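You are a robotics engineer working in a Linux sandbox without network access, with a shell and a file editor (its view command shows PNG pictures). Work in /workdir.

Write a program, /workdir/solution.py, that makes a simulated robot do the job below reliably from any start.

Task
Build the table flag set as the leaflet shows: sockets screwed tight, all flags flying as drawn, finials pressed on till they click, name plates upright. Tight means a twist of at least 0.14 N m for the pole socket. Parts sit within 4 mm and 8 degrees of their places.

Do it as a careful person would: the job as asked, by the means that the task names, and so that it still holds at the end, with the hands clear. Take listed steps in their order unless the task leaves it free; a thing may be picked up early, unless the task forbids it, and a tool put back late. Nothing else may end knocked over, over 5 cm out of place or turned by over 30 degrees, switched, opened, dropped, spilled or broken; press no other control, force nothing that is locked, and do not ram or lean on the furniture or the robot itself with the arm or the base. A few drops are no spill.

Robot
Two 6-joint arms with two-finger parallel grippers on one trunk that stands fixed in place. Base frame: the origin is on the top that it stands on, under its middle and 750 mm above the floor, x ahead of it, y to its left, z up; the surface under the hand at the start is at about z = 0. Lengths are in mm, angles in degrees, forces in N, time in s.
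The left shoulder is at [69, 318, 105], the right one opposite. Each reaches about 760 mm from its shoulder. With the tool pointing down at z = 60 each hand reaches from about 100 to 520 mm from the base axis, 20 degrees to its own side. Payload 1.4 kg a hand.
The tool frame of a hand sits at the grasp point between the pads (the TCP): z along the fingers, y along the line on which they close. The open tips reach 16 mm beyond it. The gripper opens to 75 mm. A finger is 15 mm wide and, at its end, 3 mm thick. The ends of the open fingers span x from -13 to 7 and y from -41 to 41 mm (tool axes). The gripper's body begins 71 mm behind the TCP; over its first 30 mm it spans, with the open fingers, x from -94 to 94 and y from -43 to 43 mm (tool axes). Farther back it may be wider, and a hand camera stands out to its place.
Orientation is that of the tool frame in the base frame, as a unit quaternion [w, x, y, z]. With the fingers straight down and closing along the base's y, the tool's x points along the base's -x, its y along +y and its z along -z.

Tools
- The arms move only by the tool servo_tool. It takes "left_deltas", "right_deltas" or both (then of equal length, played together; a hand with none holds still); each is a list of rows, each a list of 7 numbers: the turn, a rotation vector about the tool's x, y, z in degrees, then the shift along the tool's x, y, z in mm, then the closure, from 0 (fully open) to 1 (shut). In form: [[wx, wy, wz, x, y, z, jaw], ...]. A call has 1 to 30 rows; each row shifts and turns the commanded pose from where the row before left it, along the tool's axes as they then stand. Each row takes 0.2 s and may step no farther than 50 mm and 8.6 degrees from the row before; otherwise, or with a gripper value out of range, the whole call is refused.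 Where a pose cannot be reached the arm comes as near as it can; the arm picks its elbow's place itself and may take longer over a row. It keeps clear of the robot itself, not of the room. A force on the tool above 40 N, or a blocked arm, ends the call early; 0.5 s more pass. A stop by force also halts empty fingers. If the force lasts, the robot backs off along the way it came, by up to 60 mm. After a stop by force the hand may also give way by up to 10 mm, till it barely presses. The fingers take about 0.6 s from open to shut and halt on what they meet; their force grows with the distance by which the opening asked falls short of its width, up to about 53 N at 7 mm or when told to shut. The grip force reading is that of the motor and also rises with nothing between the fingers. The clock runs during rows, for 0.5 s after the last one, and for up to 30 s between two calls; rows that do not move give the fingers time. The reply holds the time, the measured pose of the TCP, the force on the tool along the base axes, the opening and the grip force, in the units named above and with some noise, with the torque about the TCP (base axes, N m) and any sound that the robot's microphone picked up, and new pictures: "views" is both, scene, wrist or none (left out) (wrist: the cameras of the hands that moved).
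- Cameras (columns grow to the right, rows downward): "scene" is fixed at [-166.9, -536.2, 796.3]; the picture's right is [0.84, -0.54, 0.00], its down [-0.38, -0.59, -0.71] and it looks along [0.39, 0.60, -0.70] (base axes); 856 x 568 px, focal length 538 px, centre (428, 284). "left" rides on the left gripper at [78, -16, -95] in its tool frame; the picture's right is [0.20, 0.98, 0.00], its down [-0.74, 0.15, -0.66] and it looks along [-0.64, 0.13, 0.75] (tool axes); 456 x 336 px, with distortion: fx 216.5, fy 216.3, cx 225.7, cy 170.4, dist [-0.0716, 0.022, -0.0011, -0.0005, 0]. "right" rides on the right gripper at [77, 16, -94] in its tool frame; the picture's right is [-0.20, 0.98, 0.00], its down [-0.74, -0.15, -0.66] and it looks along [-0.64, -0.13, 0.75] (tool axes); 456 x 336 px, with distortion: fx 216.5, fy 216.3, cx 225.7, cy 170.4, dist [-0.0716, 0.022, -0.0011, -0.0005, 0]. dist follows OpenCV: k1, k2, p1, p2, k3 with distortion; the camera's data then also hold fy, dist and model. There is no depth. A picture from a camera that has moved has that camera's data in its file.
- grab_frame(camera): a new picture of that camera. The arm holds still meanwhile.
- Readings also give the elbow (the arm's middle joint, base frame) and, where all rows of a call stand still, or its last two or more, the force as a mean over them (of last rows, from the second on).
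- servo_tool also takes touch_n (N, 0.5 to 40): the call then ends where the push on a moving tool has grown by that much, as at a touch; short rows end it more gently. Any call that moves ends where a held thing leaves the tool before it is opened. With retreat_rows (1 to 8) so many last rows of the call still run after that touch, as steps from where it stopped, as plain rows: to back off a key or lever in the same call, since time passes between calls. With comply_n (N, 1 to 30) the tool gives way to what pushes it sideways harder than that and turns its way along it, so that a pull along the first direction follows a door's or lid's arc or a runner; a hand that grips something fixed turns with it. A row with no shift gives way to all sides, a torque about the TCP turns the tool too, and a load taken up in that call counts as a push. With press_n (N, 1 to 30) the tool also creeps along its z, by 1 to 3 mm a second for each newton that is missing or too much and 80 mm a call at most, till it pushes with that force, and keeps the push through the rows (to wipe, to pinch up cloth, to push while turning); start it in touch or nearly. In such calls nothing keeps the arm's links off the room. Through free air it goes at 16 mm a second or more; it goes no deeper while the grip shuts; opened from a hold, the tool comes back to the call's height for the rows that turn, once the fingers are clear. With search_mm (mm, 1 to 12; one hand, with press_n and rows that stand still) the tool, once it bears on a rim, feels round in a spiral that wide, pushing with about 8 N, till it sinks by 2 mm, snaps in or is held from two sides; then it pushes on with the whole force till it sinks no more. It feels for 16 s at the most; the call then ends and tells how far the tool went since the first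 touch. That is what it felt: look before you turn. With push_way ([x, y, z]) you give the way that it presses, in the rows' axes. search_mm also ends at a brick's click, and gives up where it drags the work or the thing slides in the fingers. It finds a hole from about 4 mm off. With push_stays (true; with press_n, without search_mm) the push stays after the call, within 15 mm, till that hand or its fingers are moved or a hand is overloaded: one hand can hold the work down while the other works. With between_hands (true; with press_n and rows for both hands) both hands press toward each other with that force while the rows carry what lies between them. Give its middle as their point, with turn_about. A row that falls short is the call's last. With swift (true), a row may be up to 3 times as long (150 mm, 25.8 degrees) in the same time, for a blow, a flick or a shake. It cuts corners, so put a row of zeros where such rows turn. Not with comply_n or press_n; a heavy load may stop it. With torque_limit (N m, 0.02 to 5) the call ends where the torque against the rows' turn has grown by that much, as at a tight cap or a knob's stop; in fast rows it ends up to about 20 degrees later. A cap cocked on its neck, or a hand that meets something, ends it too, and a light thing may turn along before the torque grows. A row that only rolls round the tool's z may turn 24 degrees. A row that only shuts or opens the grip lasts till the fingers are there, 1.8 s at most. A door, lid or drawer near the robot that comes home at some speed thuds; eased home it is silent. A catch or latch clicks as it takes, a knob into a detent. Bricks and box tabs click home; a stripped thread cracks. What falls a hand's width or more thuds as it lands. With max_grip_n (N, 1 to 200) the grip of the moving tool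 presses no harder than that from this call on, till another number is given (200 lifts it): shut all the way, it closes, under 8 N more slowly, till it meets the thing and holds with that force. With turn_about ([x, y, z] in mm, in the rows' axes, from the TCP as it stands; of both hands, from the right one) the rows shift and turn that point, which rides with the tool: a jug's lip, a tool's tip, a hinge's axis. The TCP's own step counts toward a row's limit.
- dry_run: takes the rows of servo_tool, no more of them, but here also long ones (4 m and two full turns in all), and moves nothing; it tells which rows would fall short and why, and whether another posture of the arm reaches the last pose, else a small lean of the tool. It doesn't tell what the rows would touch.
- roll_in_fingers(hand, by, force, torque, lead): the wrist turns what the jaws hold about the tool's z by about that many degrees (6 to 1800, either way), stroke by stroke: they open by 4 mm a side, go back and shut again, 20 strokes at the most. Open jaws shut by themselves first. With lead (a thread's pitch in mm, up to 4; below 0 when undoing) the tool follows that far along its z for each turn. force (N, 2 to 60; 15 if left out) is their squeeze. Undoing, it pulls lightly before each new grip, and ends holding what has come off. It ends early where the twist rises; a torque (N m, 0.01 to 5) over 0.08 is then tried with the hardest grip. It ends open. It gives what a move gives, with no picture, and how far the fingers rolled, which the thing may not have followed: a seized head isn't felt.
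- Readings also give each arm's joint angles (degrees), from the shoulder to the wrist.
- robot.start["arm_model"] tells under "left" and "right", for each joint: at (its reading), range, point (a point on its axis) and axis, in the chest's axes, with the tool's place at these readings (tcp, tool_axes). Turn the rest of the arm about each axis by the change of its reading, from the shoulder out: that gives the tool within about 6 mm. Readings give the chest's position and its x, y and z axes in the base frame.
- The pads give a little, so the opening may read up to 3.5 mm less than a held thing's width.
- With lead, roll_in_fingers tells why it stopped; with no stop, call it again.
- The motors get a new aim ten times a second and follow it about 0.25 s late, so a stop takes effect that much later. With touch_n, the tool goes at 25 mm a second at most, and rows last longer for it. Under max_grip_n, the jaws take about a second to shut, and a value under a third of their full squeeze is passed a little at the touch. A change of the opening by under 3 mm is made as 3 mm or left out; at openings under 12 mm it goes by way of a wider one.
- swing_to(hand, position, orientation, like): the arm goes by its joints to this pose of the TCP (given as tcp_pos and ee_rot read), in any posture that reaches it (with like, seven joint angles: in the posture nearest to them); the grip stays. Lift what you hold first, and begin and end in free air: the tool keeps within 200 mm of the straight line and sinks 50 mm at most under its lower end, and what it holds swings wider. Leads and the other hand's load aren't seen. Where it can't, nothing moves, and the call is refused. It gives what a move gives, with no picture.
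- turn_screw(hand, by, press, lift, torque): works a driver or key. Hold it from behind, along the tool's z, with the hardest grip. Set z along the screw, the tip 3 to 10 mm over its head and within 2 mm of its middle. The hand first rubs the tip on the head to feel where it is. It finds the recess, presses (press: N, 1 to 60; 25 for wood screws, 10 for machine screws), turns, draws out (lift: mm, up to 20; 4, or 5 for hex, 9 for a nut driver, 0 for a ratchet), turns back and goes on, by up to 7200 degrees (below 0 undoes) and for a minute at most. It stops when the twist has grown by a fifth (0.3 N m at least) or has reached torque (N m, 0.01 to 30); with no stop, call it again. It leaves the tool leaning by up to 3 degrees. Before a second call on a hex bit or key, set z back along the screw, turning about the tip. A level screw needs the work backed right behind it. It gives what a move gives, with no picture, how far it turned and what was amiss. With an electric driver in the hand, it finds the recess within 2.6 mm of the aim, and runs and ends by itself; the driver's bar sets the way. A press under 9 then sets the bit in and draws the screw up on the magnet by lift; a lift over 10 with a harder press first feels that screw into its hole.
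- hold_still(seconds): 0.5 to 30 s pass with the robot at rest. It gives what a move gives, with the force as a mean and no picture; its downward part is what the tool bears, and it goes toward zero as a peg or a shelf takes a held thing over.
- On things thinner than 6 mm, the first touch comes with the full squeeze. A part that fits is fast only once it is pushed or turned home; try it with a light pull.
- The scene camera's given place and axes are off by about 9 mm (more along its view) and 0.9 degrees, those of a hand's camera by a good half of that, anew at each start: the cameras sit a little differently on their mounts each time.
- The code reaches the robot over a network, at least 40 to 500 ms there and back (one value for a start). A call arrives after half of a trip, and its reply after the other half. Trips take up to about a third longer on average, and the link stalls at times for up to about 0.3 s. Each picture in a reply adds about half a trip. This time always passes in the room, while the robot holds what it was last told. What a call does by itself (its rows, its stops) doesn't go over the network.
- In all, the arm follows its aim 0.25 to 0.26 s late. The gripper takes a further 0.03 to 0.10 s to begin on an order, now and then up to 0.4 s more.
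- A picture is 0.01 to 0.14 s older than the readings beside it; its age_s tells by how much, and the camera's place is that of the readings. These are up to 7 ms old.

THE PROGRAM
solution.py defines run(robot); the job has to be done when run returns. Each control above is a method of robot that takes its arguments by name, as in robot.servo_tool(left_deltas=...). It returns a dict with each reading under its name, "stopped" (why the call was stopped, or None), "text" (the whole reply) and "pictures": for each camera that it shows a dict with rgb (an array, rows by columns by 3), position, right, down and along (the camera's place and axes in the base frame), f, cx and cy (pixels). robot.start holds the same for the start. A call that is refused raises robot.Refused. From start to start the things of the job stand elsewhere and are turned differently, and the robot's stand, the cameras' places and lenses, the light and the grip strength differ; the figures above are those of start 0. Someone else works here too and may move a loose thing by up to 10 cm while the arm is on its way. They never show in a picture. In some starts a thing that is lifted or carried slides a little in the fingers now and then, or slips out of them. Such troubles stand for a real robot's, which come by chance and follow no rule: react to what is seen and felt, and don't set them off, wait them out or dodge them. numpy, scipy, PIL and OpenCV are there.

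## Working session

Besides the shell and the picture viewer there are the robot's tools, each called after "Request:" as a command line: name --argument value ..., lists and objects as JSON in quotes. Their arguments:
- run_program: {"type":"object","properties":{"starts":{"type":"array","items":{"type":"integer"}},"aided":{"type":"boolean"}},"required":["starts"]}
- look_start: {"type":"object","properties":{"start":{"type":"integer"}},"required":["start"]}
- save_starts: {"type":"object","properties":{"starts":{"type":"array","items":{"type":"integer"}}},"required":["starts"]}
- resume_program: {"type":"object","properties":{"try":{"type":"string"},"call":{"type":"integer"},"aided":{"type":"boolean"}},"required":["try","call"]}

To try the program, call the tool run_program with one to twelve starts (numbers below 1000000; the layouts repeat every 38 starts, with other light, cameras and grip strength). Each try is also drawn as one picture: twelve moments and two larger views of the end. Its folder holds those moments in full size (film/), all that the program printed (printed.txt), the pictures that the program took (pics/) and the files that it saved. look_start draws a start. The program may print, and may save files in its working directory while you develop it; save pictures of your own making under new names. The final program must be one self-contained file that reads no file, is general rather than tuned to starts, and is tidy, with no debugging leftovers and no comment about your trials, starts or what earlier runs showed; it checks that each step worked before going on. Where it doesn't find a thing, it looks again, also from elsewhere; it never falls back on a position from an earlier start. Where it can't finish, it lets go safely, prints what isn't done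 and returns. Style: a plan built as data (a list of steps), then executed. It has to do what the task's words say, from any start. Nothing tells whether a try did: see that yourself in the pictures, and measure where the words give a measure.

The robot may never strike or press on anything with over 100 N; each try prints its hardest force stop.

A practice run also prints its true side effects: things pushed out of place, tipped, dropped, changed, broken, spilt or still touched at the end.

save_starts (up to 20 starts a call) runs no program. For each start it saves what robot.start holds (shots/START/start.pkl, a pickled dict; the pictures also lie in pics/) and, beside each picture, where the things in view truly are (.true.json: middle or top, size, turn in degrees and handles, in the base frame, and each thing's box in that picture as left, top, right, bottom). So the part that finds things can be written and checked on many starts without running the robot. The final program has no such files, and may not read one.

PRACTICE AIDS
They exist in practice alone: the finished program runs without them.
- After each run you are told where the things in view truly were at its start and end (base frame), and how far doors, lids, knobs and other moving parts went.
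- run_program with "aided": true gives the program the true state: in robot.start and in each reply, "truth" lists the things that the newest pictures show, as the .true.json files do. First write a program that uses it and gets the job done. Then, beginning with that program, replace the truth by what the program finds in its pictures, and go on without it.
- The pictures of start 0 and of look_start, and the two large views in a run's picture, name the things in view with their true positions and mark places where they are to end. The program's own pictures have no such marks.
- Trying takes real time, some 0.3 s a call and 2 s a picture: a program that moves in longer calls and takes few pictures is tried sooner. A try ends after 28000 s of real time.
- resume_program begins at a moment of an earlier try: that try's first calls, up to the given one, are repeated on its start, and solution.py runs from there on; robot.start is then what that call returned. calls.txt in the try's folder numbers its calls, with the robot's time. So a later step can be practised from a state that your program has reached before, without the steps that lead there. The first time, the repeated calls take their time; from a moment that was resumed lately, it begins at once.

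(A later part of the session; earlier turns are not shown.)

```bash
cd /workdir && python - <<'E'
from tt import *
import glob
for d in sorted(glob.glob('runs/03[6-9]_start*')+glob.glob('runs/04*_start*')):
    run=d[5:]; seen={}
    for c in vcalls(run):
        for t in truth_at(run,c):
            if t['name']=='flag pole' and 'yaw' in t:
                k='lying' if 60<t['tilt']<120 and t['centre'][2]<30 else 'down' if t['tilt']>170 and t['centre'][2]<120 else None
                if k: seen.setdefault(k,[]).append(c)
    if seen: print(run,{k:(v[0],v[-1],len(v)) for k,v in seen.items()})
E
sed -n 1,205p src/o_poles.py
```

```text
036_start49 {'lying': (903, 939, 38)}
036_start50 {'lying': (858, 1192, 354)}
036_start55 {'lying': (573, 924, 146)}
037_start64 {'lying': (483, 851, 146)}
040_start63 {'lying': (437, 803, 126)}
040_start67 {'lying': (545, 653, 31)}
040_start69 {'lying': (445, 597, 53), 'down': (615, 1264, 132)}
040_start72 {'lying': (355, 535, 54)}
041_start63 {'lying': (342, 616, 82)}
041_start67 {'lying': (527, 889, 181), 'down': (878, 1369, 183)}
041_start68 {'lying': (457, 524, 26), 'down': (590, 1221, 122)}
041_start69 {'lying': (634, 655, 8), 'down': (688, 1400, 134)}
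041_start72 {'lying': (374, 405, 12)}


# ---------------------------------------------------------------- poles

POLE_GRIPS = Grips(POLE, 7.7, 24, 30, lambda x, height, tilt, depth: ((height - 60) / 45) ** 2 + ((abs(tilt) - 55) / 40) ** 2 + ((depth - 5) / 7) ** 2 + (tilt > 0),
                   [0], (48, 56, 64, 100, 120, 140), ROUND, np.arange(-130, 131, 10), (2, 6, 10))
POLE_PINCH_GRIPS = Grips(POLE, 7.7, 22, 30, lambda x, height, tilt, depth: 1.5 + ((height - 64) / 45) ** 2 + ((abs(tilt) - 90) / 25) ** 2 + (tilt > 0),
                         [0], (54, 64, 98), ROUND, both_ways(range(60, 121, 10)), (11, 13), press=2)
POLE_SEATED, SOCKET_DEPTH = 36.0, 24.0
COLLAR_TOP, POLE_TOP = POLE_SEATED + 83, POLE_SEATED + 158


def pole_errand(cell, pole, k):
    def move(arm, grips, grasps, costs):
        return cheapest_move(cell, arm, pole, grips, grasps, costs, all_round(seat(cell, STUDS[k], POLE_SEATED)), 0, 40)

    return Errand(pole, (POLE_GRIPS, POLE_PINCH_GRIPS), 40, move)


def lay_down_pole(cell, thing):
    """Lays the nearest pole that stands in the way to a thing on the table, where it can be taken again; tells whether there was one."""
    near = {pole: length((pole.middle() - thing.middle())[:2]) for pole in cell.loose(POLE) if lean(pole.pose) < 45}
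    for pole in sorted((pole for pole in near if near[pole] < 110), key=near.get):
        views = locate(cell, pole)
        moves = resting_moves(cell, pole, holds(cell, pole_errand(cell, pole, 1), pole), POLE.rests[1], (0, -5, 5, -10, 10))
        move = cheapest(move for move in itertools.islice(moves, 8) for lying in [Thing(POLE, move.resting)]
                        if next_move(cell, pole_errand(cell, lying, 1), lying, 0))
        if move:
            print("    lay down", move.cost, move.resting[:3, 3], move.grasp[:3, 3], lean(move.grasp), lean(move.goal))
            pick(cell, pole, move, views, 40)
            set_down(cell, move, LIFT)
            return True
    return False


def changes(view, other, pixels):
    """How surely the view differs from another from the same place at these pixels."""
    here, there = (np.float32(sample(cv2.blur(each.rgb, (2, 2), anchor=(0, 0)), pixels - 0.5)) for each in (view, other))
    return ramp(length(here - there) / (length(here) + 60), 0.035, 0.13)


def along_poles(view, poles, heights, out, up=0):
    """The pixels at some heights of each of the poles, and so far to the side of its axis."""
    points = poles[:, None, :3, 3] + (heights + up)[:, None] * poles[:, None, :3, Z]
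    return view.pixels(points + out * unit(np.cross(poles[:, None, :3, Z], points - view.camera[:3, 3])))


def pole_marks(view, empty, poles, heights):
    """How much it looks as if each of the poles passed these heights in a view, and not in the empty one; about 1 at best."""
    def edge(rgb, side):
        inner, outer, above, below = (np.float32(sample(rgb, along_poles(view, poles, heights, side * out, up)))
                                      for out, up in ((3.3, 0), (4.5, 0), (3.3, 0.6), (3.3, -0.6)))
        slope = np.maximum(length(inner - outer) - length(above - below), 0)
        return slope / (slope + 0.06 * (length(inner) + 60))

    inside, outside = (np.mean([changes(view, empty, along_poles(view, poles, heights, out)) for out in outs], 0)
                       for outs in ((-3, -1.5, 0, 1.5, 3), (-6, -4.8, 4.8, 6)))
    edges = sum(edge(view.rgb, side) - 0.7 * edge(empty.rgb, side) for side in (1, -1)) / 2
    return (0.7 * (inside - outside) + 0.6 * edges) * sample(view.open, along_poles(view, poles, heights, 0)) / 255


def foot_slide(view, empty, pole, lowest):
    """How far up a pole has slid: its foot is where the view ceases to look like the steel above and looks as the empty one does."""
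    slides = np.arange(lowest, 25, 0.5)
    heights = slides - 3.3 * np.tan(np.arcsin(abs(unit(view.camera[:3, 3] - pole[:3, 3]) @ pole[:3, Z])))
    pixels = np.concatenate([along_poles(view, pole[None], heights, out) for out in (-2, -1, 0, 1, 2)])
    here, there = (np.float32(sample(each.rgb, pixels)) for each in (view, empty))
    steel = np.median(here[:, slides > 12], 1)[:, None]
    votes = np.clip((length(here - there) - 0.7 * length(here - steel)) / (0.12 * (length(here) + 60)), -1, 1) * sample(view.open, pixels) / 255
    return slides[(np.cumsum(votes.mean(0)[::-1])[::-1] - (slides / 4) ** 2 / 2).argmax()]


class PoleInsertion(Insertion):
    """A pole may swing in the fingers, which its own camera doesn't show. So the other hand watches it along the closing line,
    and tells it from the background by a first picture in which it stands aside."""

    def __init__(self, cell, move, k):
        super().__init__(cell, move, cell.base, SOCKET_DEPTH, (1.3, 1.3), 10)
        self.socket, self.watcher, self.empty = cell.mounted[SOCKET, k], cell.other(self.arm), None

    def sight_base(self, views):
        super().sight_base([view.behind(self.watcher) if view.side == self.arm.side else view for view in views])

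    def posture_aside(self):
        arm, tool = self.arm, self.tool(HOVER + 14)
        postures = arm.solve(shift(*np.outer(unit(np.cross(tool[:3, Y], UP)), (-20, 20, -13, 13))) @ tool)
        return postures[np.minimum(arm.leeway(postures), self.cell.space(arm).clearance(np.nan_to_num(postures))).clip(None, (9, 9, 4, 4)).argmax()]

    def arrive(self):
        self.cell.go(self.arm, self.posture_aside())
        self.sight_base([check_grip(self.arm)])

    def watch_costs(self, watcher, postures):
        """What it costs to look askew to the closing line, to miss stretches of the pole, or to have another in line; the holding hand needs its room."""
        tools, marks = watcher.frames(postures)[:, 6], carry(self.socket.pose, np.outer((8, 25, 42, 52, 62, 74, 130), UP))
        eye, points = watcher.build.camera[:3, 3], carry(inverse(tools), marks)
        hidden = (np.abs(to_pixels(carry(inverse(watcher.build.camera), points)) - CENTRE) > (225, 165)).any(-1)
        for solid, T in gripper_pieces(np.eye(4), OPENING - 8):
            hidden |= solid.entry(carry(inverse(T), [eye])[0], points - eye) < 1
        ways = unit((carry(tools, [eye])[:, 0] - marks[0]) * (1, 1, 0))
        square = (ways @ self.arm.tool[:3, Y]) ** 2
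        costs = np.where((square > 0.35) & ~hidden[:, 1:4].any(1), 5 * (1 - square) + hidden.sum(1), np.inf)
        for pole in self.cell.all(POLE):
            costs += 2 * (pole is not self.part) * ramp(np.abs(ways @ unit((pole.pose[:3, 3] - marks[0]) * (1, 1, 0))), 0.94, 0.99)
        for height in (HOVER, -SOCKET_DEPTH):
            rated = cheap_first(np.arange(len(costs)), costs, 300)[0]
            space = self.cell.space(watcher, watcher.hand(OPENING), beside=self.arm.postures(self.tool(height)))
            costs[np.setdiff1d(np.arange(len(costs)), rated[space.clearance(postures[rated]) > 10] if len(rated) else [])] = np.inf
        return costs

    def side_view(self):
        """A new picture from the watching hand and the empty one, both placed by where they show the socket."""
        view, socket = self.watcher.look(), self.socket.pose
        across = np.column_stack(grid(*[np.arange(-18, 18.1, 1.5)] * 2)) @ view.camera[:3, :2].T
        starts = shift(*across.T) @ socket
        fits = [fit_outline(SOCKET.drawn, start, [view], (3, 3, 3, 0.05, 0.05, 0.05), self.part.pieces(), (4, 3, 2))
                for start in (socket, starts[(agreement(SOCKET, starts, [view], 2) - length(across) / 200).argmax()])]
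        fit = max(fits, key=lambda fit: fit.support + agreement(SOCKET, fit.pose[None], [view])[0])
        print(f"    socket from the side {fit.support:.2f}", fit.pose[:3, 3] - socket[:3, 3], "way", unit(view.camera[:3, 3] - socket[:3, 3]) @ self.arm.tool[:3, :3])
        if fit.support < 0.45:
            raise Unseen("the socket doesn't show from the side")
        view = view.moved(socket @ inverse(fit.pose), 0.2)
        return view, view.showing(self.empty)

    def seen_pole(self, view, empty):
        """The pose, swung and shifted between the pads, at which a side view shows the held pole."""
        arm, known = self.arm, self.part.pose
        pads = carry(arm.grasp, [(-2, 0, 7)])[0, Z]
        out, swing = grid(np.arange(-24, 24.1, 0.4), np.arange(-22, 22.1))
        at_pads = out + pads * np.radians(swing)
        out, swing, at_pads = (each[np.abs(at_pads) < 12] for each in (out, swing, at_pads))
        ways = np.block([[unit(np.cross(arm.tool[:3, Y], known[:3, Z])), 0, 0, 0], [0, 0, 0, arm.tool[:3, Y]]])
        heights = np.arange(max(7, 7 - self.place()[Z]), 150, 2.0)
        heights = heights[np.abs(heights - pads) > 9]
        weights = np.interp(heights, (40, 90), (1, 0.4))
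        scores = pole_marks(view, empty, nudge(known, np.column_stack([out, swing]) @ ways), heights) @ weights - (at_pads / 6) ** 2 - (swing / 10) ** 2
        belief = np.exp(2 * (scores - scores.max())) * (np.abs(out - out[scores.argmax()]) < 2)
        found = np.average([out, swing], 1, belief)
        print(f"    pole from the side {scores.max():.1f} / {scores[np.abs(out - found[0]) > 4].max():.1f}", found)
        if scores.max() < 4:
            raise Unseen("the pole doesn't show from the side")
        return nudge(known, found @ ways)

    def measure(self):
        """Sets the pole to where both hands see it over its socket, and tells how far that moves its foot."""
        arm, before = self.arm, self.part.pose
        self.sight_base([check_grip(arm)])
        view, empty = self.side_view()
        pole = self.seen_pole(view, empty)
        self.part.pose = twist(untwist(pole @ shift(z=foot_slide(view, empty, pole, np.clip(-self.place(pole)[Z], -12, -2)))))
        arm.taken = arm.grasp = twist(untwist(inverse(self.part.pose) @ arm.tool))
        print("    pole measured", offset(self.part.pose, before), self.place())
        return length(offset(self.part.pose, before) * (1, 1, 0.4, 0.6, 0.6, 0))

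    def take_sight(self, helped):
        cell, arm = self.cell, self.arm
        for first in (not helped, False):
            try:
                cell.busy = arm
                if not first:
                    arm.glide(arm.frames(self.posture_aside())[6], 6)
                self.empty = cell.look_at(self.socket.at(0, 0, 50), 175, skip=[self.part, self.socket], elevation=22, rate=self.watch_costs)
                for height in (HOVER + 10, HOVER + 1, HOVER + 1, HOVER + 1):
                    self.line_up(height, 2)
                    if self.measure() < 1.2 and height < HOVER + 10:
                        break
                return unit((arm.tool[:3, Y] @ cell.base.pose[:3, :3]) * (1, 1, 0)) + UP
            except Unseen as trouble:
                print(trouble)
            finally:
                cell.busy = None
        self.empty = None
        fit_grasp(arm, [arm.look()])
        return super().take_sight(True)

    def in_mouth(self):
        """Whether the pole passes through the mouth of the socket, and not beside its neck."""
        pole, pictures = self.part.pose, None
        with contextlib.suppress(Unseen):
            if self.empty:
                views = self.side_view()
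                pole, pictures = self.seen_pole(*views), views
        mouth = carry(inverse(pole), [self.socket.at(0, 0, SOCKET.size[Z])])[0]
        gap = foot_slide(*pictures, pole @ shift(z=mouth[Z] + 2), 0) if pictures else 0
        print("    pole astray", mouth, "gap", gap)
        return length(mouth[:2]) < 6.5 and gap < 4

    def peck(self):
        return super().peck() and self.in_mouth()


def place_pole(cell, k):
    if (POLE, k) in cell.mounted:
        return check_seat(cell, POLE, k)
    move = fetch(cell, POLE, pole_errand, k)
    arm, pole, insertion = move.arm, move.arm.held, PoleInsertion(cell, move, k)
    insertion.run()
    lower(arm, seat(cell, STUDS[k], POLE_SEATED), SOCKET_DEPTH, 9)
    insertion.sight_base([check_grip(arm)])
    if not insertion.in_mouth():
        raise Trouble("the pole stands beside its socket")
    let_go(arm)
    pole.pose, cell.mounted[POLE, k] = seat(cell, STUDS[k], POLE_SEATED), pole
    withdraw(arm)
    check_seat(cell, POLE, k, arm.look())
```

```bash
cd /workdir && python sm.py 041 2>/dev/null | cut -c1-260 | head -60; python tend.py 041 "flag pole" finial | cut -c1-200 | grep "start6[789]"
```

```text
041_start56  [0 loorou0] [63@137 finpar0] [63@137 pulapaanyflathaarestutog0] slid !99 the office flag is not where the right hand holds it out
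  [100@256 pulapaanyflathaarestutog1] !100 there is no place to leave the German flag !101 there is no place to leave the German flag
  [101@259 pulapaanyflathaarestutog2] !101 there is no place to leave the German flag
  [102@262 pulapaanyflathaarestutog3] !102 there is no place to leave the German flag !103 there is no place to leave the German flag
  [103@264 pulapaanyflathaarestutog4] !103 there is no place to leave the German flag
  [104@267 pulapaanyflathaarestutog5] !104 there is no place to leave the German flag !105 there is no place to leave the German flag
  [104@267 end] !106 there is no place to leave the German flag | ['end clock 282.9 cpu 53 calls 109']
041_start60  [0 loorou0] [63@150 finpar0] [73@212 pulapaanyflathaarestutog0] slid !142 the right arm can't reach that far
  [143@392 pulapaanyflathaarestutog1] !143 there is no place to leave the German flag !144 there is no place to leave the German flag
  [144@395 pulapaanyflathaarestutog2] !144 there is no place to leave the German flag
  [145@398 pulapaanyflathaarestutog3] !145 there is no place to leave the German flag !146 there is no place to leave the German flag
  [146@401 pulapaanyflathaarestutog4] !146 there is no place to leave the German flag
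  [147@404 pulapaanyflathaarestutog5] !147 there is no place to leave the German flag !148 there is no place to leave the German flag
  [147@404 end] !149 there is no place to leave the German flag | ['end clock 416.9 cpu 65 calls 150']
041_start63  [0 loorou0] [63@156 finpar0] [63@156 pulapaanyflathaarestutog0] [63@156 scrChisoctig0] [184@579 scroffsoctig0] !195 the left arm was stopped: the pose is out of its reach
  [196@611 scrGersoctig0] [308@957 scroffsoctig1] [451@1406 staChipolsoc0] [498@1521 staoffpolsoc0] !538 the pole sticks on its way down
  [540@1625 staGerpolsoc0] !568 the pole sticks on its way down
  [570@1691 staoffpolsoc1] [606@1772 staGerpolsoc1] [653@1896 flyGerfla0] [710@2082 flyofffla0] [761@2235 flyChifla0] slid [813@2380 preChifin0] [844@2459 preofffin0] [875@2541 preGerfin0] [907@2627 staChiplaslo0] !929 no way is found to move the China plate
  [929@2694 staGerplaslo0] [974@2810 staChiplaslo1] !984 no way is found to move the China plate
  [984@2841 staChiplaslo2] !994 no way is found to move the China plate
  [994@2876 staChiplaslo3] !1004 no way is found to move the China plate
  [1004@2906 staChiplaslo4] !1015 no way is found to move the China plate
  [1015@2939 staChiplaslo5] !1025 no way is found to move the China plate
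  [1015@2939 end] | ['end clock 2976.5 cpu 136 calls 1026']
041_start67  [0 loorou0] [63@157 finpar0] [75@234 pulapaanyflathaarestutog0] [75@234 scrChisoctig0] !112 the right arm was stopped: stopped in row 1 (right hand): the held thi
  [114@346 scroffsoctig0] [237@736 scrGersoctig0] slid !274 the right arm was stopped: stopped in row 2 (right hand): the held thi
  [276@844 scrChisoctig1] [361@1107 scrGersoctig1] [477@1461 staChipolsoc0] !527 the base has moved
  [533@1604 staoffpolsoc0] !595 the pole is not in its seat
  [595@1762 staGerpolsoc0] [638@1872 staChipolsoc1] !645 the pole is not in its seat
  [645@1894 staoffpolsoc1] !709 the pole is not in its seat
  [709@2060 staChipolsoc2] !768 the pole is not in its seat
  [768@2213 staoffpolsoc2] !830 the pole is not in its seat
  [830@2373 staChipolsoc3] [882@2495 staoffpolsoc3] [930@2606 flyGerfla0] [966@2709 flyofffla0] [1020@2871 flyChifla0] [1069@3012 preChifin0] !1129 the left arm can't bear down in that posture
  [1131@3179 preofffin0] !1154 the finial doesn't click
  [1155@3242 preGerfin0] [1175@3298 preChifin1] !1213 the finial doesn't click
  [1222@3425 preofffin1] !1271 the finial doesn't click
  [1280@3581 preChifin2] !1340 the left arm can't bear down in that posture
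  [1342@3750 preofffin2] !1367 the left arm can't bear down in that posture
  [1369@3823 abo] | ['end clock 3823.2 cpu 170 calls 1369']
041_start68  [0 loorou0] [63@162 finpar0] [63@162 pulapaanyflathaarestutog0] [63@162 scrChisoctig0] [157@497 scroffsoctig0] [286@894 scrGersoctig0] [401@1239 staChipolsoc0] !407 the left arm was stopped: stopped in row 2 (left hand): the held thing
  [408@1258 staoffpolsoc0] !465 the pole is not in its seat
  [465@1406 staGerpolsoc0] [515@1535 staChipolsoc1] !552 the pole sticks on its way down
  [554@1638 staoffpolsoc1] [594@1736 staChipolsoc2] [645@1868 flyGerfla0] [711@2066 flyofffla0] slid [785@2284 flyChifla0] !851 the Chinese flag doesn't find its seat
  [853@2455 flyChifla1] [909@2613 preChifin0] [945@2716 preofffin0] !994 the finial doesn't click
  [996@2856 preGerfin0] [1013@2902 preofffin1] !1074 the finial doesn't click
  [1084@3096 preofffin2] !1123 the finial doesn't click
  [1125@3212 preofffin3] !1144 the finial doesn't click
  [1153@3291 preofffin4] !1195 the finial doesn't click
  [1196@3411 preofffin5] !1218 the finial doesn't click
  [1196@3411 end] | ['end clock 3497.8 cpu 143 calls 1227']
041_start69  [0 loorou0] [63@141 finpar0] [87@264 pulapaanyflathaarestutog0] [87@264 scrChisoctig0] slid !127 the left arm was stopped: stopped in row 7 (left hand): the held thing !128 the socket is not between the fingers
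  [128@371 scroffsoctig0] ? [263@782 scrGersoctig0] [373@1108 scrChisoctig1] [491@1467 staChipolsoc0] [535@1568 staoffpolsoc0] [587@1686 staGerpolsoc0] !647 the pole is not in its seat
  [647@1825 staGerpolsoc1] [692@1937 flyGerfla0] slid [730@2030 flyofffla0] [807@2242 flyChifla0] [862@2402 preChifin0] [897@2490 preofffin0] [960@2652 preGerfin0] !1063 the finial doesn't find its seat
  [1064@2906 preGerfin1] !1111 the finial doesn't click
  [1121@3048 preGerfin2] !1183 the finial doesn't click
  [1185@3209 preGerfin3] !1206 the finial doesn't click
  [1215@3286 preGerfin4] slid !1282 the finial doesn't click
  [1284@3474 preGerfin5] slid slid !1396 the finial doesn't click
  [1284@3474 end] | ['end clock 3761.2 cpu 169 calls 1407']
041_start72  [0 loorou0] [63@149 finpar0] [69@198 pulapaanyflathaarestutog0] [69@198 scrChisoctig0] slid [211@612 scroffsoctig0] !226 the left arm was stopped: stopped in row 25 (left hand): the held thin HEARD !227 the socket is not between the fingers
```

```bash
cd /workdir && sed -n 118,210p src/d_vision.py; sed -n 1,30p vv.py; sed -n 105,175p src/h_search.py | grep -n "def " 
```

```text
    pixels: np.ndarray
    normals: np.ndarray
    piece: np.ndarray
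    edges: np.ndarray = None
    strengths: np.ndarray = None


def trace(solids, T, view, blockers):
    """The part of the outline of solids at pose T that the view can show."""
    to_camera = inverse(view.camera) @ T
    found = []
    for index, solid in enumerate(solids):
        corners = carry(to_camera, solid.corners)
        if solid.colour is None or corners[:, 2].max() < 25:
            continue
        if corners[:, 2].min() < 20:
            corners = clip_near(corners)
        ring = corners[cv2.convexHull(to_pixels(corners).astype(np.float32), returnPoints=False)[:, 0]]
        flat = to_pixels(ring)
        sides = np.roll(flat, -1, 0) - flat
        ends = np.cumsum(length(sides))
        along = np.arange(0.7, ends[-1], np.clip(ends[-1] / 60, 1.5, 7))
        side = np.searchsorted(ends, along)
        share = (1 - (ends[side] - along) / length(sides[side]))[:, None]
        pixels = flat[side] + share * sides[side]
        depth = 1 / ((1 - share) / ring[side, 2:] + share / np.roll(ring, -1, 0)[side, 2:])
        found.append(np.column_stack([pixels, depth, unit(sides[side])[:, ::-1] * (1, -1), np.full(len(side), index)]))
    found = np.concatenate(found + [np.zeros((0, 6))])
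    found = found[(np.abs(found[:, :2] - CENTRE) < CENTRE - 3).all(1)]
    found = found[view.real[found[:, 1].astype(int), found[:, 0].astype(int)]]
    pixels, depth, normals, piece = found[:, :2], found[:, 2], found[:, 3:5], found[:, 5].astype(int)
    rays = to_rays(np.stack([pixels + 2.5 * normals, pixels - 2.5 * normals, pixels + 0.8 * normals]))
    keep = np.ones(len(found), bool)
    eye = inverse(to_camera)
    for index, solid in enumerate(solids):
        alike = np.array([other.colour == solid.colour != "rim" for other in solids])[piece]
        keep &= (solid.entry(eye[:3, 3], rays[2] @ eye[:3, :3].T) >= np.where(alike, np.inf, depth - 0.5)) | (piece == index)
    if keep.any():
        keep &= (view.depth(rays[:2], blockers) > depth - 2).all(0)
    return Outline(carry(eye, rays_at(pixels, depth)[keep]), pixels[keep], normals[keep], piece[keep])


def rays_at(pixels, depth):
    return to_rays(pixels) * depth[:, None]


def clip_near(corners, near=20.0):
    """The corners of what is left of a convex piece beyond the camera's near plane."""
    front, behind = corners[corners[:, 2] >= near][:, None], corners[corners[:, 2] < near][None]
    cuts = front + (behind - front) * (front[..., 2:] - near) / (front[..., 2:] - behind[..., 2:])
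    return np.concatenate([front[:, 0], cuts.reshape(-1, 3)])


def find_edges(outline, solids, view, reach):
    """Notes the four likeliest edges across each outline point, weighed by the colours beside them."""
    steps = np.arange(-reach - 3, reach + 3.1, 0.5)
    across = outline.pixels[:, None] + outline.normals[:, None] * steps[:, None]
    along = outline.normals[:, None, ::-1] * (0.8, -0.8)
    profile = sum(sample(view.rgb, across + k * along).astype(np.float32) for k in (-1, 0, 1)) / 3
    slope = length(profile[:, 7:-5] - profile[:, 5:-7])
    level = length(profile[:, 6:-6]) + 60
    strength = slope / (slope + 0.06 * level)
    colours = np.array([solid.colour or "" for solid in solids])[outline.piece]
    for colour in set(colours) & set(COLOURS):
        rows = colours == colour
        share = likeness(profile[rows] * view.gains, colour)
        inside, outside = np.maximum(share[:, :-12], share[:, 3:-9]), (share[:, 12:] + share[:, 10:-2]) / 2
        strength[rows] *= (0.12 + 0.88 * inside) * (1 - (0 if colour == "pale" else 0.8) * outside)
    before, here, after = slope[:, :-2], slope[:, 1:-1], slope[:, 2:]
    peaks = np.where((here > before) & (here >= after), strength[:, 1:-1], 0)
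    places = steps[7:-7] + 0.25 * (before - after) / np.minimum(before + after - 2 * here, -1e-6)
    best = np.argsort(-peaks, 1)[:, :4]
    outline.strengths = np.take_along_axis(peaks, best, 1)
    outline.edges = np.where(outline.strengths > 0, np.take_along_axis(places, best, 1), 0)


def outline_motion(outline, T, view, centre):
    """How far each outline point moves across its edge (pixels) for each part of a nudge of T round the centre."""
    world = carry(T, outline.points)
    local = carry(inverse(view.camera), world)
    pull = np.column_stack([outline.normals, -(outline.normals * local[:, :2]).sum(1) / local[:, 2]])
    pull = (pull * FOCAL / local[:, 2:]) @ view.camera[:3, :3].T
    return np.column_stack([pull, np.radians(np.cross(world - centre, pull))])


@dataclass
class Fit:
    pose: np.ndarray
    support: float = 0.0
    count: int = 0
    spread: np.ndarray = None


# vv.py run kind half cols [calls...] : crops round the held thing (or the one of that kind nearest the picture's middle), with the believed outline
import sys,glob
from lg import *
from mont import mont
KINDS={k.name:k for k in [*[k for k in globals().values() if isinstance(k,Kind)],UNSEEN.kind,BASE,POLE_BOARD,FLAG_BOARD,SOCKET,FINIAL,POLE,TRAY,LEAFLET,*FLAGS,*PLATES]}
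def vload(run,call):
    d=pickle.load(open(f'/workdir/runs/{run}/views/{call:04d}.pkl','rb')); v=unpack(d); v.things=[Thing(KINDS[n],p) for n,p,h in d['things']]; v.held=next((t for t,x in zip(v.things,d['things']) if x[2]),None); return v
def calls(run): return sorted(int(f[-8:-4]) for f in glob.glob(f'/workdir/runs/{run}/views/*.pkl'))
def shot(v,p,half,n=250,things=(),label=''):
    l=carry(inverse(v.camera),[p])[0]; c=to_pixels(l); h=half*FOCAL/max(l[2],60); s=n/(2*h); M=np.array([[-s,0,(c[0]+h)*s],[0,-s,(c[1]+h)*s]])
    im=cv2.warpAffine(np.clip(v.rgb*v.gains*1.15,0,255).astype(np.uint8)[...,::-1],M,(n,n),flags=cv2.INTER_CUBIC)
    for t in things:
        for u in trace(t.kind.solids,t.pose,v,()).pixels@M[:,:2].T+M[:,2]: cv2.circle(im,(int(u[0]*8),int(u[1]*8)),5,(0,255,0),-1,cv2.LINE_AA,3)
    cv2.putText(im,label,(3,12),0,.45,(255,255,0),1); return im
if __name__=='__main__':
    run,kind,half,cols=sys.argv[1],sys.argv[2],float(sys.argv[3]),int(sys.argv[4]); cs=[int(c) for c in sys.argv[5:]] or calls(run); ims=[]
    if len(cs)==2 and cs[1]<0: cs=[c for c in calls(run) if cs[0]<=c<=-cs[1]]
    for c in cs:
        v=vload(run,c); ts=[t for t in v.things if kind in t.kind.name]
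        t=v.held if v.held in ts else min(ts,key=lambda t:length(v.pixels([t.middle()])[0]-CENTRE)+length(t.middle()-v.camera[:3,3]))
        ims.append(shot(v,t.middle(),half,1000//cols,[t],f'{c}{"H" if t is v.held else ""}'))
    cv2.imwrite('/workdir/v/a.png',mont(ims,cols))
2:def stars_up(flag, views):
4:    def yellowness(at):
17:def lettering_up(plate, views):
27:def second_opinions(thing, views, others):
38:def bands(view, long, broad, low, high, others):
62:def search_by_edges(kind, views, low, high, others):
66:    def fitted(start, views):
```

```bash
cd /workdir && cat > t105.py <<'E'
# views of lying poles (believed lying, loose), grouped by episode
import build; build.build((),'S.py')
from vv import *
import pickle
def episodes():
    out=[]
    for run in ('037_start64','040_start63','040_start67','040_start69','040_start72','041_start63','041_start67','041_start68','041_start69','041_start72'):
        cs=calls(run); D={c:pickle.load(open(f'runs/{run}/views/{c:04d}.pkl','rb')) for c in cs}
        for c,prev in zip(cs[1:],cs):
            for i,(n,p,h) in enumerate(D[c]['things']):
                if n=='pole' and h and lean(p)>60 and i<len(D[prev]['things']) and not D[prev]['things'][i][2] and D[prev]['things'][i][0]=='pole':
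                    P=D[prev]['things'][i][1]
                    if 60<lean(P)<120:
                        k=cs.index(prev); out.append((run,cs[k-4:k+1],P,i))
    return out
if __name__=='__main__':
    ims=[]; E=episodes(); pickle.dump(E,open('/tmp/poles.pkl','wb'))
    for run,cs,P,i in E:
        print(run,cs,P[:3,3],lean(P))
        for c in cs[-3:]:
            v=vload(run,c); ims.append(shot(v,carry(P,[(0,0,79)])[0],95,300,[],f'{run[2]}_{run[-2:]} {c}'))
    cv2.imwrite('v/a.png',mont(ims[:30],6))
E
python t105.py
```

```text
040_start63 [635, 638, 640, 643, 645] [149.95 151.9   -0.41] 88.5119402258282
040_start63 [684, 686, 689, 691, 694] [411.34  54.7    5.06] 91.60878242621557
040_start69 [537, 539, 541, 543, 545] [426.77 124.45   1.75] 70.62910721759893
040_start69 [579, 581, 591, 594, 597] [454.6   -8.5    2.78] 78.54677648595151
041_start63 [606, 608, 611, 614, 616] [420.04  65.14   5.42] 90.65853325565581
041_start67 [643, 645, 648, 650, 653] [360.4  -68.69  27.03] 98.80137328209199
041_start67 [707, 709, 711, 713, 716] [ 479.94 -156.28   -5.1 ] 76.52974888624922
041_start67 [765, 768, 771, 774, 776] [ 453.93 -147.31    0.86] 77.23101356851778
041_start67 [828, 830, 832, 836, 838] [244.32 -39.68  17.92] 86.11106204414281
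041_start67 [878, 882, 885, 887, 889] [244.45 -92.35  32.12] 98.20536280639423
041_start68 [512, 515, 518, 520, 524] [257.04 306.87   8.14] 84.14978780228319
041_start69 [645, 647, 650, 653, 655] [ 157.41 -115.08    3.45] 77.28687969472178
```

View /workdir/v/a.png

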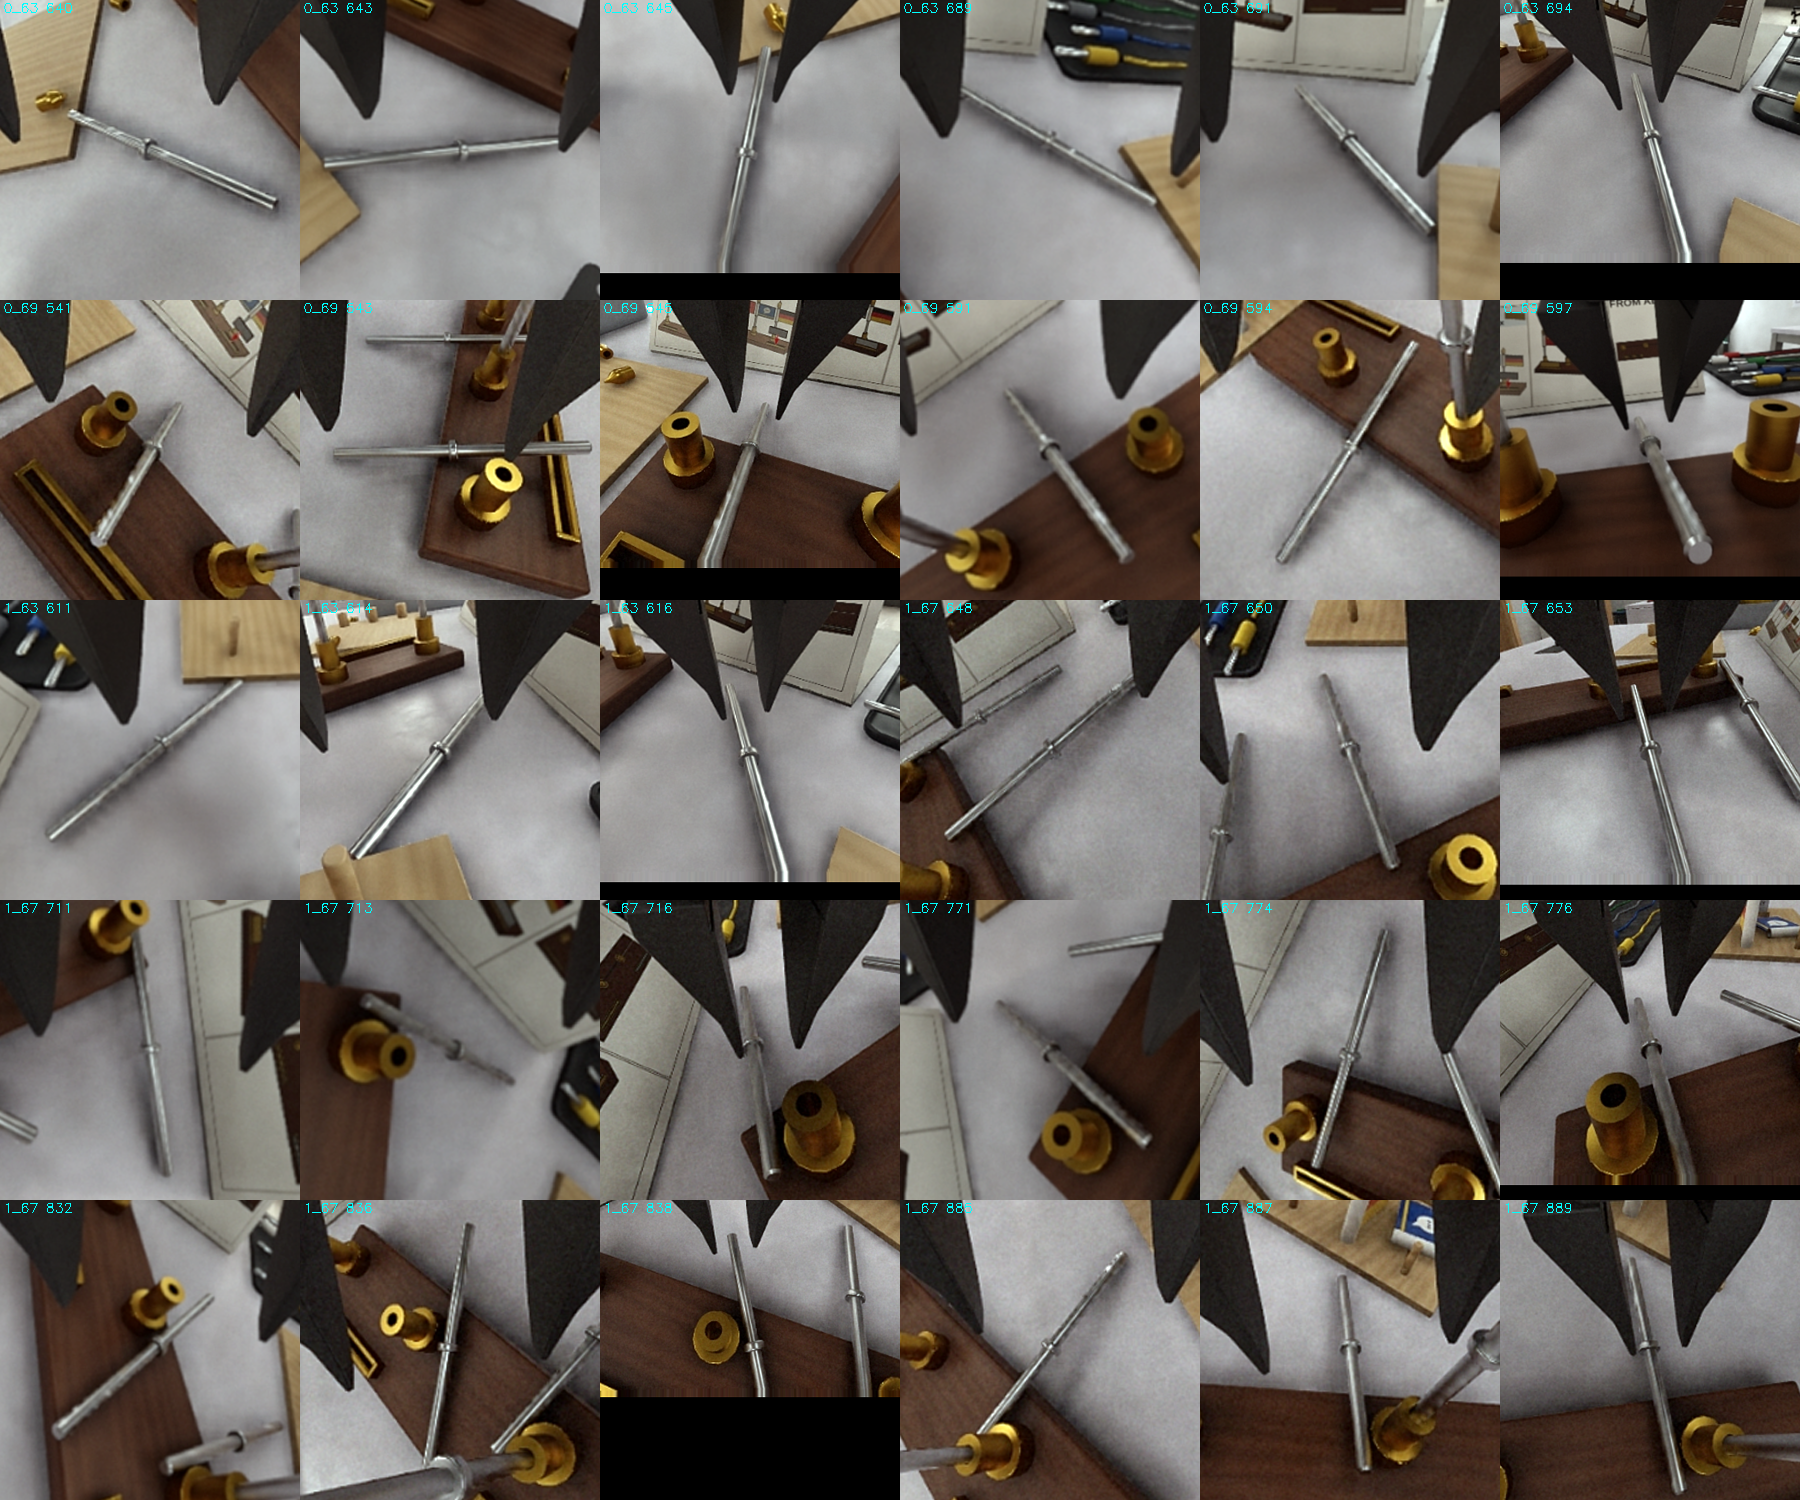

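```bash
cd /workdir && cat > t106.py <<'E'
from vv import *
import pickle
def collar_offset(pole,view,others):
    steps=np.arange(-14,14.1,0.25)
    def strip(at,outs):
        pixels=np.concatenate([along_poles(view,pole[None],at,out) for out in outs])
        return np.float32(sample(view.rgb,pixels)), sample(view.open,pixels).min()>128 and (np.abs(pixels-CENTRE)<CENTRE-2).all()
    ends=[];ok=True;q=[]
    for h,way in ((0,-1),(158,1)):
        slant=abs(unit(view.camera[:3,3]-carry(pole,[(0,0,h)])[0])@pole[:3,Z])
        im,o=strip(h+way*(steps+3.0*np.tan(np.arcsin(slant))),(-2.4,-1.2,0,1.2,2.4)); ok&=o
        rod=np.median(im[:,steps<-5],1)[:,None]; beyond=np.median(im[:,(steps>4)&(steps<9)],1)[:,None]
        like=((im-beyond)*(rod-beyond)).sum((0,2))/((rod-beyond)**2).sum()
        slope=length(im[:,4:]-im[:,:-4]).mean(0)
        k=(slope*(np.abs(steps[2:-2])<6)).argmax()
        s2=steps[np.abs(steps)<6][np.cumsum((like-0.5)[np.abs(steps)<6]).argmax()]
        ends.append((way*steps[2:-2][k],way*s2)); q.append(slope[k]/np.median(slope))
    im,o=strip(79+steps,(-5.6,-4.8,4.8,5.6)); ok&=o
    nov=length(im-np.median(im,1)[:,None]).mean(0); box=np.convolve(nov,np.ones(17)/17,'same')
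    c=steps[(box*(np.abs(steps)<7)).argmax()]; q.append(box.max()/np.median(nov))
    ends=np.array(ends)
    return ok,c-ends.mean(0),ends[1]-ends[0],np.array(q),abs(unit(view.camera[:3,3]-carry(pole,[(0,0,79)])[0])@pole[:3,Z]),length(view.camera[:3,3]-carry(pole,[(0,0,79)])[0])
np.set_printoptions(precision=1,suppress=True)
for run,cs,P,i in pickle.load(open('/tmp/poles.pkl','rb')):
    print(run,cs[-1])
    for c in cs:
        v=vload(run,c); f=fit_thing(POLE,P,[v],[t for k,t in enumerate(v.things) if k!=i],(2,2,1,1,1,1),(3,2,2))
        if not f.support>0.5: continue
        ok,o,l,q,sl,d=collar_offset(f.pose,v,None)
        if ok: print('   ',c,f'{f.support:.2f} off',o,'len',l,'q',q,f'slant {sl:.2f} d {d:.0f}')
E
python t106.py
```

```text
040_start63 645
    640 0.91 off [-3.8 -3.2] len [4.5 4.5] q [10.2  2.   4.2] slant 0.59 d 232
040_start63 694
    686 0.86 off [-5.1 -5.2] len [-8.2 -8.5] q [ 1.5 15.9  6.7] slant 0.33 d 185
    691 0.82 off [-6.5 -6.6] len [-9.5 -5.8] q [2.8 5.9 7.5] slant 0.66 d 220
040_start69 545
    541 0.88 off [-6.6 -5.5] len [-0.2  1. ] q [2.4 8.9 4.3] slant 0.83 d 209
    543 0.86 off [1.1 1.8] len [0.8 1.5] q [ 8.4 21.1  2.1] slant 0.07 d 188
040_start69 597
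    579 0.66 off [0.2 0.8] len [-3.5 -3. ] q [ 5.1 30.3  8.6] slant 0.68 d 217
    591 0.78 off [0.4 0.1] len [-5.2 -5.8] q [2.1 9.  3.9] slant 0.67 d 230
    594 0.94 off [3.4 3.5] len [3.2 3.5] q [7.6 6.2 2.5] slant 0.07 d 263
041_start63 616
    611 0.58 off [3.  5.5] len [ 4. -9.] q [1.9 1.9 2.5] slant 0.30 d 224
041_start67 653
    643 0.81 off [-2.6 -2.4] len [-3.2 -3.8] q [15.4 10.7  4.9] slant 0.73 d 345
    645 0.85 off [-11.5  -5.9] len [1.5 2.8] q [1.2 1.6 4.8] slant 0.98 d 325
    650 0.83 off [-2.  -2.1] len [-3.  -3.2] q [15.7 10.7  4.4] slant 0.63 d 224
041_start67 716
    709 0.90 off [2.5 2.2] len [1.5 2. ] q [6.4 5.9 3.6] slant 0.40 d 372
    711 0.81 off [1.1 2.6] len [8.2 5.8] q [7.6 2.9 5. ] slant 0.19 d 209
    713 0.66 off [-3.1 -4.2] len [-2.2  2.5] q [1.4 4.3 2.7] slant 0.82 d 246
041_start67 776
    768 0.81 off [3.5 2.4] len [-1.  -3.2] q [ 4.1 13.4  2.3] slant 0.71 d 359
    771 0.78 off [3.5 3.4] len [1.  0.8] q [ 6.2 21.6  3.4] slant 0.70 d 198
041_start67 838
    828 0.84 off [1.1 4.4] len [0.8 6.2] q [4.7 8.7 5.9] slant 0.19 d 294
    830 0.79 off [1.4 2. ] len [ 0.2 -2. ] q [2.7 3.4 5. ] slant 0.48 d 265
    832 0.80 off [1.5 1.6] len [ 0.  -1.2] q [6.4 3.4 6.2] slant 0.63 d 207
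041_start67 889
    885 0.85 off [1.6 1.1] len [2.2 1.2] q [2.4 3.1 1.8] slant 0.06 d 215
    887 0.76 off [0.8 0. ] len [-9.  -9.5] q [3.6 3.3 3.4] slant 0.64 d 206
041_start68 524
    524 0.82 off [-1.6 -5.8] len [0.8 2.5] q [1.9 1.6 2. ] slant 0.94 d 183
041_start69 655
    653 0.85 off [0.2 0.5] len [-0.5 -1. ] q [8.6 9.1 7.3] slant 0.38 d 205/workdir/t106.py:13: RuntimeWarning: invalid value encountered in divide
  like=((im-beyond)*(rod-beyond)).sum((0,2))/((rod-beyond)**2).sum()
/workdir/t106.py:17: RuntimeWarning: invalid value encountered in scalar divide
  ends.append((way*steps[2:-2][k],way*s2)); q.append(slope[k]/np.median(slope))
/workdir/t106.py:17: RuntimeWarning: divide by zero encountered in scalar divide
  ends.append((way*steps[2:-2][k],way*s2)); q.append(slope[k]/np.median(slope))
```

```bash
cd /workdir && python - <<'E'
from tt import *
for run in ('040_start69','041_start67','041_start68','041_start69','041_start78'):
    last={}
    for c in vcalls(run)[-40:]:
        for t in truth_at(run,c):
            if ('flag pole' in t['name'] or 'flag' in t['name'] and 'base' not in t['name'] and 'board' not in t['name']) and 'yaw' in t: last[t['name'],round(t['centre'][0]/40),round(t['centre'][1]/40)]=t
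    print(run,[(k[0][:7],t['centre'],t['tilt'],t['foot_top_z']) for k,t in last.items()])
E
```

```text
040_start69 [('flag po', [334.0, 132.0, 115.0], 2, [36.0, 195.0]), ('chinese', [331.0, 90.0, 146.0], 4, [113.0, 179.0]), ('flag po', [335.0, 27.0, 115.0], 2, [36.0, 195.0]), ('office ', [333.0, -15.0, 146.0], 4, [112.0, 179.0]), ('flag po', [337.0, -77.0, 115.0], 178, [36.0, 194.0]), ('german ', [339.0, -120.0, 145.0], 3, [112.0, 178.0])]
041_start67 [('flag po', [326.0, -52.0, 115.0], 178, [36.0, 194.0]), ('chinese', [381.0, -25.0, 145.0], 3, [112.0, 178.0]), ('flag po', [238.0, -111.0, 115.0], 2, [36.0, 194.0]), ('office ', [289.0, -70.0, 145.0], 3, [113.0, 178.0]), ('flag po', [415.0, 2.0, 115.0], 178, [36.0, 195.0]), ('german ', [201.0, -133.0, 146.0], 4, [112.0, 179.0]), ('chinese', [380.0, -13.0, 146.0], 1, [115.0, 178.0]), ('chinese', [376.0, -16.0, 145.0], 4, [112.0, 178.0])]
041_start68 [('flag po', [262.0, 134.0, 115.0], 178, [36.0, 195.0]), ('chinese', [199.0, 133.0, 146.0], 4, [113.0, 179.0]), ('flag po', [157.0, 132.0, 115.0], 2, [36.0, 195.0]), ('office ', [304.0, 134.0, 145.0], 4, [112.0, 178.0]), ('flag po', [366.0, 135.0, 115.0], 2, [36.0, 194.0]), ('german ', [409.0, 136.0, 146.0], 3, [113.0, 179.0])]
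041_start69 [('flag po', [335.0, 132.0, 115.0], 2, [36.0, 195.0]), ('chinese', [336.0, 90.0, 146.0], 4, [113.0, 179.0]), ('flag po', [336.0, 27.0, 115.0], 2, [36.0, 195.0]), ('office ', [335.0, -16.0, 146.0], 4, [112.0, 179.0]), ('flag po', [336.0, -78.0, 115.0], 178, [36.0, 194.0]), ('german ', [340.0, -120.0, 145.0], 4, [112.0, 178.0])]
041_start78 [('flag po', [320.0, -66.0, 115.0], 2, [36.0, 195.0]), ('chinese', [244.0, 83.0, 146.0], 4, [113.0, 179.0]), ('flag po', [270.0, 27.0, 115.0], 2, [36.0, 194.0]), ('office ', [292.0, -10.0, 146.0], 3, [113.0, 179.0]), ('flag po', [222.0, 120.0, 115.0], 2, [36.0, 195.0]), ('german ', [340.0, -104.0, 146.0], 4, [113.0, 179.0])]
```

```bash
cd /workdir && cat > t107.py <<'E'
from vv import *
import pickle
# nearest side-on views of pole ends: tops of standing poles (known way up), and feet of held ones
out={0:[],158:[]}
for run in ('041_start78','041_start73','041_start77','040_start66','040_start70','040_start71'):
    for c in calls(run):
        d=pickle.load(open(f'runs/{run}/views/{c:04d}.pkl','rb'))
        names=[n for n,p,h in d['things']]
        for n,p,h in d['things']:
            if n=='pole' and lean(p)<10:
                for H in (0,158):
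                    if H==0 and not h: continue
                    e=carry(p,[(0,0,H)])[0]; l=carry(inverse(d['camera']),[e])[0]; sl=abs(unit(e-d['camera'][:3,3])[2])
                    if H==0 and (p[2,3]<62 or length(d['tool'][:3,3]-e)<130 and sl>.6): continue
                    if H and any(length(q[:3,3]-e)<90 and m!='pole' for m,q,_ in d['things']): continue
                    if l[2]>40 and (np.abs(to_pixels(l)-CENTRE)<CENTRE-30).all() and sl<.65: out[H].append((length(l),run,c,p))
ims=[]
for H in (158,0):
    n=0
    for dist,run,c,p in sorted(out[H],key=lambda x:x[0]):
        v=vload(run,c); e=carry(p,[(0,0,H-6*np.sign(H-79))])[0]
        if sample(v.open,v.pixels([e])[None]).min()<128: continue
        ims.append(shot(v,e,16,250,[],f'{H} {run[-2:]} {c} {dist:.0f}')); n+=1
        if n==12: break
cv2.imwrite('v/a.png',mont(ims,6))
E
python t107.py
```

```text
(no output)
```

View /workdir/v/a.png

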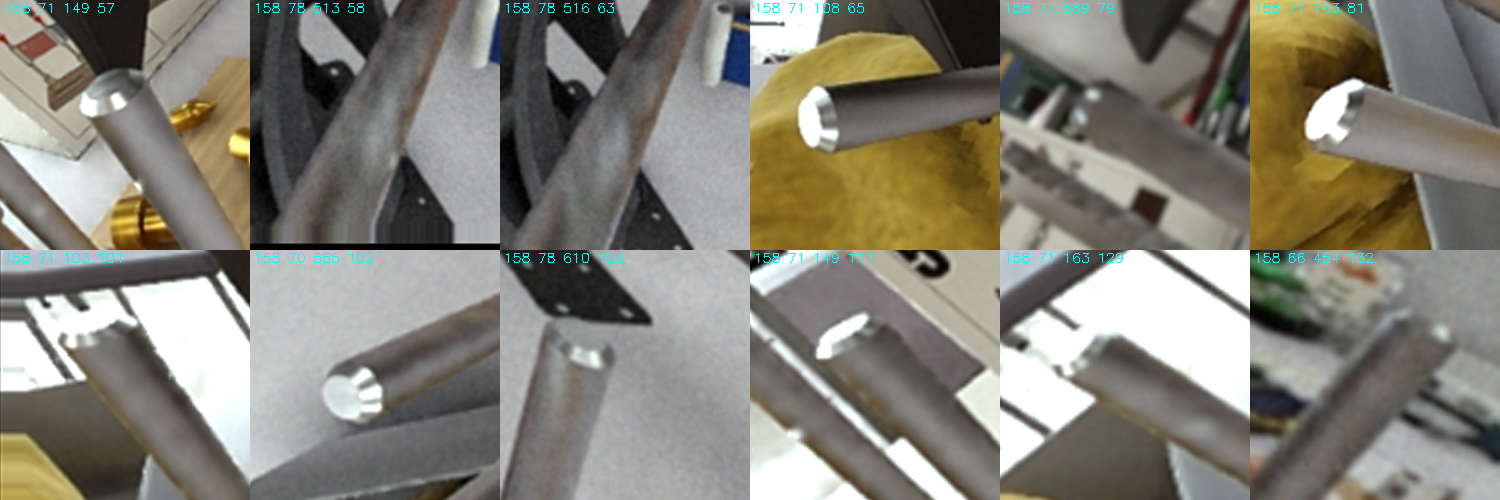

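```bash
cd /workdir && cat > t108.py <<'E'
from vv import *
from tt import truth_at
import pickle
out=[]
for run,lo,k in (('040_start69',615,2),('041_start67',878,0),('041_start67',930,1),('041_start68',590,1),('041_start69',688,2)):
    sub=[]
    for c in calls(run):
        if c<lo: continue
        d=pickle.load(open(f'runs/{run}/views/{c:04d}.pkl','rb'))
        B=next(p for n,p,h in d['things'] if n=='base'); e=carry(B,[(*STUDS[k],194)])[0]
        l=carry(inverse(d['camera']),[e])[0]
        if any(length(q[:3,3]-e)<14 and m=='finial' for m,q,_ in d['things']): continue
        if l[2]>40 and (np.abs(to_pixels(l)-CENTRE)<CENTRE-30).all(): sub.append((length(l),c,e))
    n=0
    for dist,c,e in sorted(sub,key=lambda x:x[0]):
        v=vload(run,c)
        if sample(v.open,v.pixels([e])[None]).min()<128: continue
        out.append(shot(v,e-(0,0,4),16,250,[],f'{run[-2:]} {c} {dist:.0f}')); n+=1
        if n==4: break
for run,c,P in [(r,cs[-1],P) for r,cs,P,i in pickle.load(open('/tmp/poles.pkl','rb')) if cs[-1] in (597,838,889,655,524)]:
    v=vload(run,c); H=min((0,158),key=lambda H:length(carry(P,[(0,0,H)])[0]-v.camera[:3,3])); out.append(shot(v,carry(P,[(0,0,H)])[0],16,250,[],f'lying {run[-2:]} {c} H{H}'))
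cv2.imwrite('v/a.png',mont(out[:24],6))
E
python t108.py
```

```text
(no output)
```

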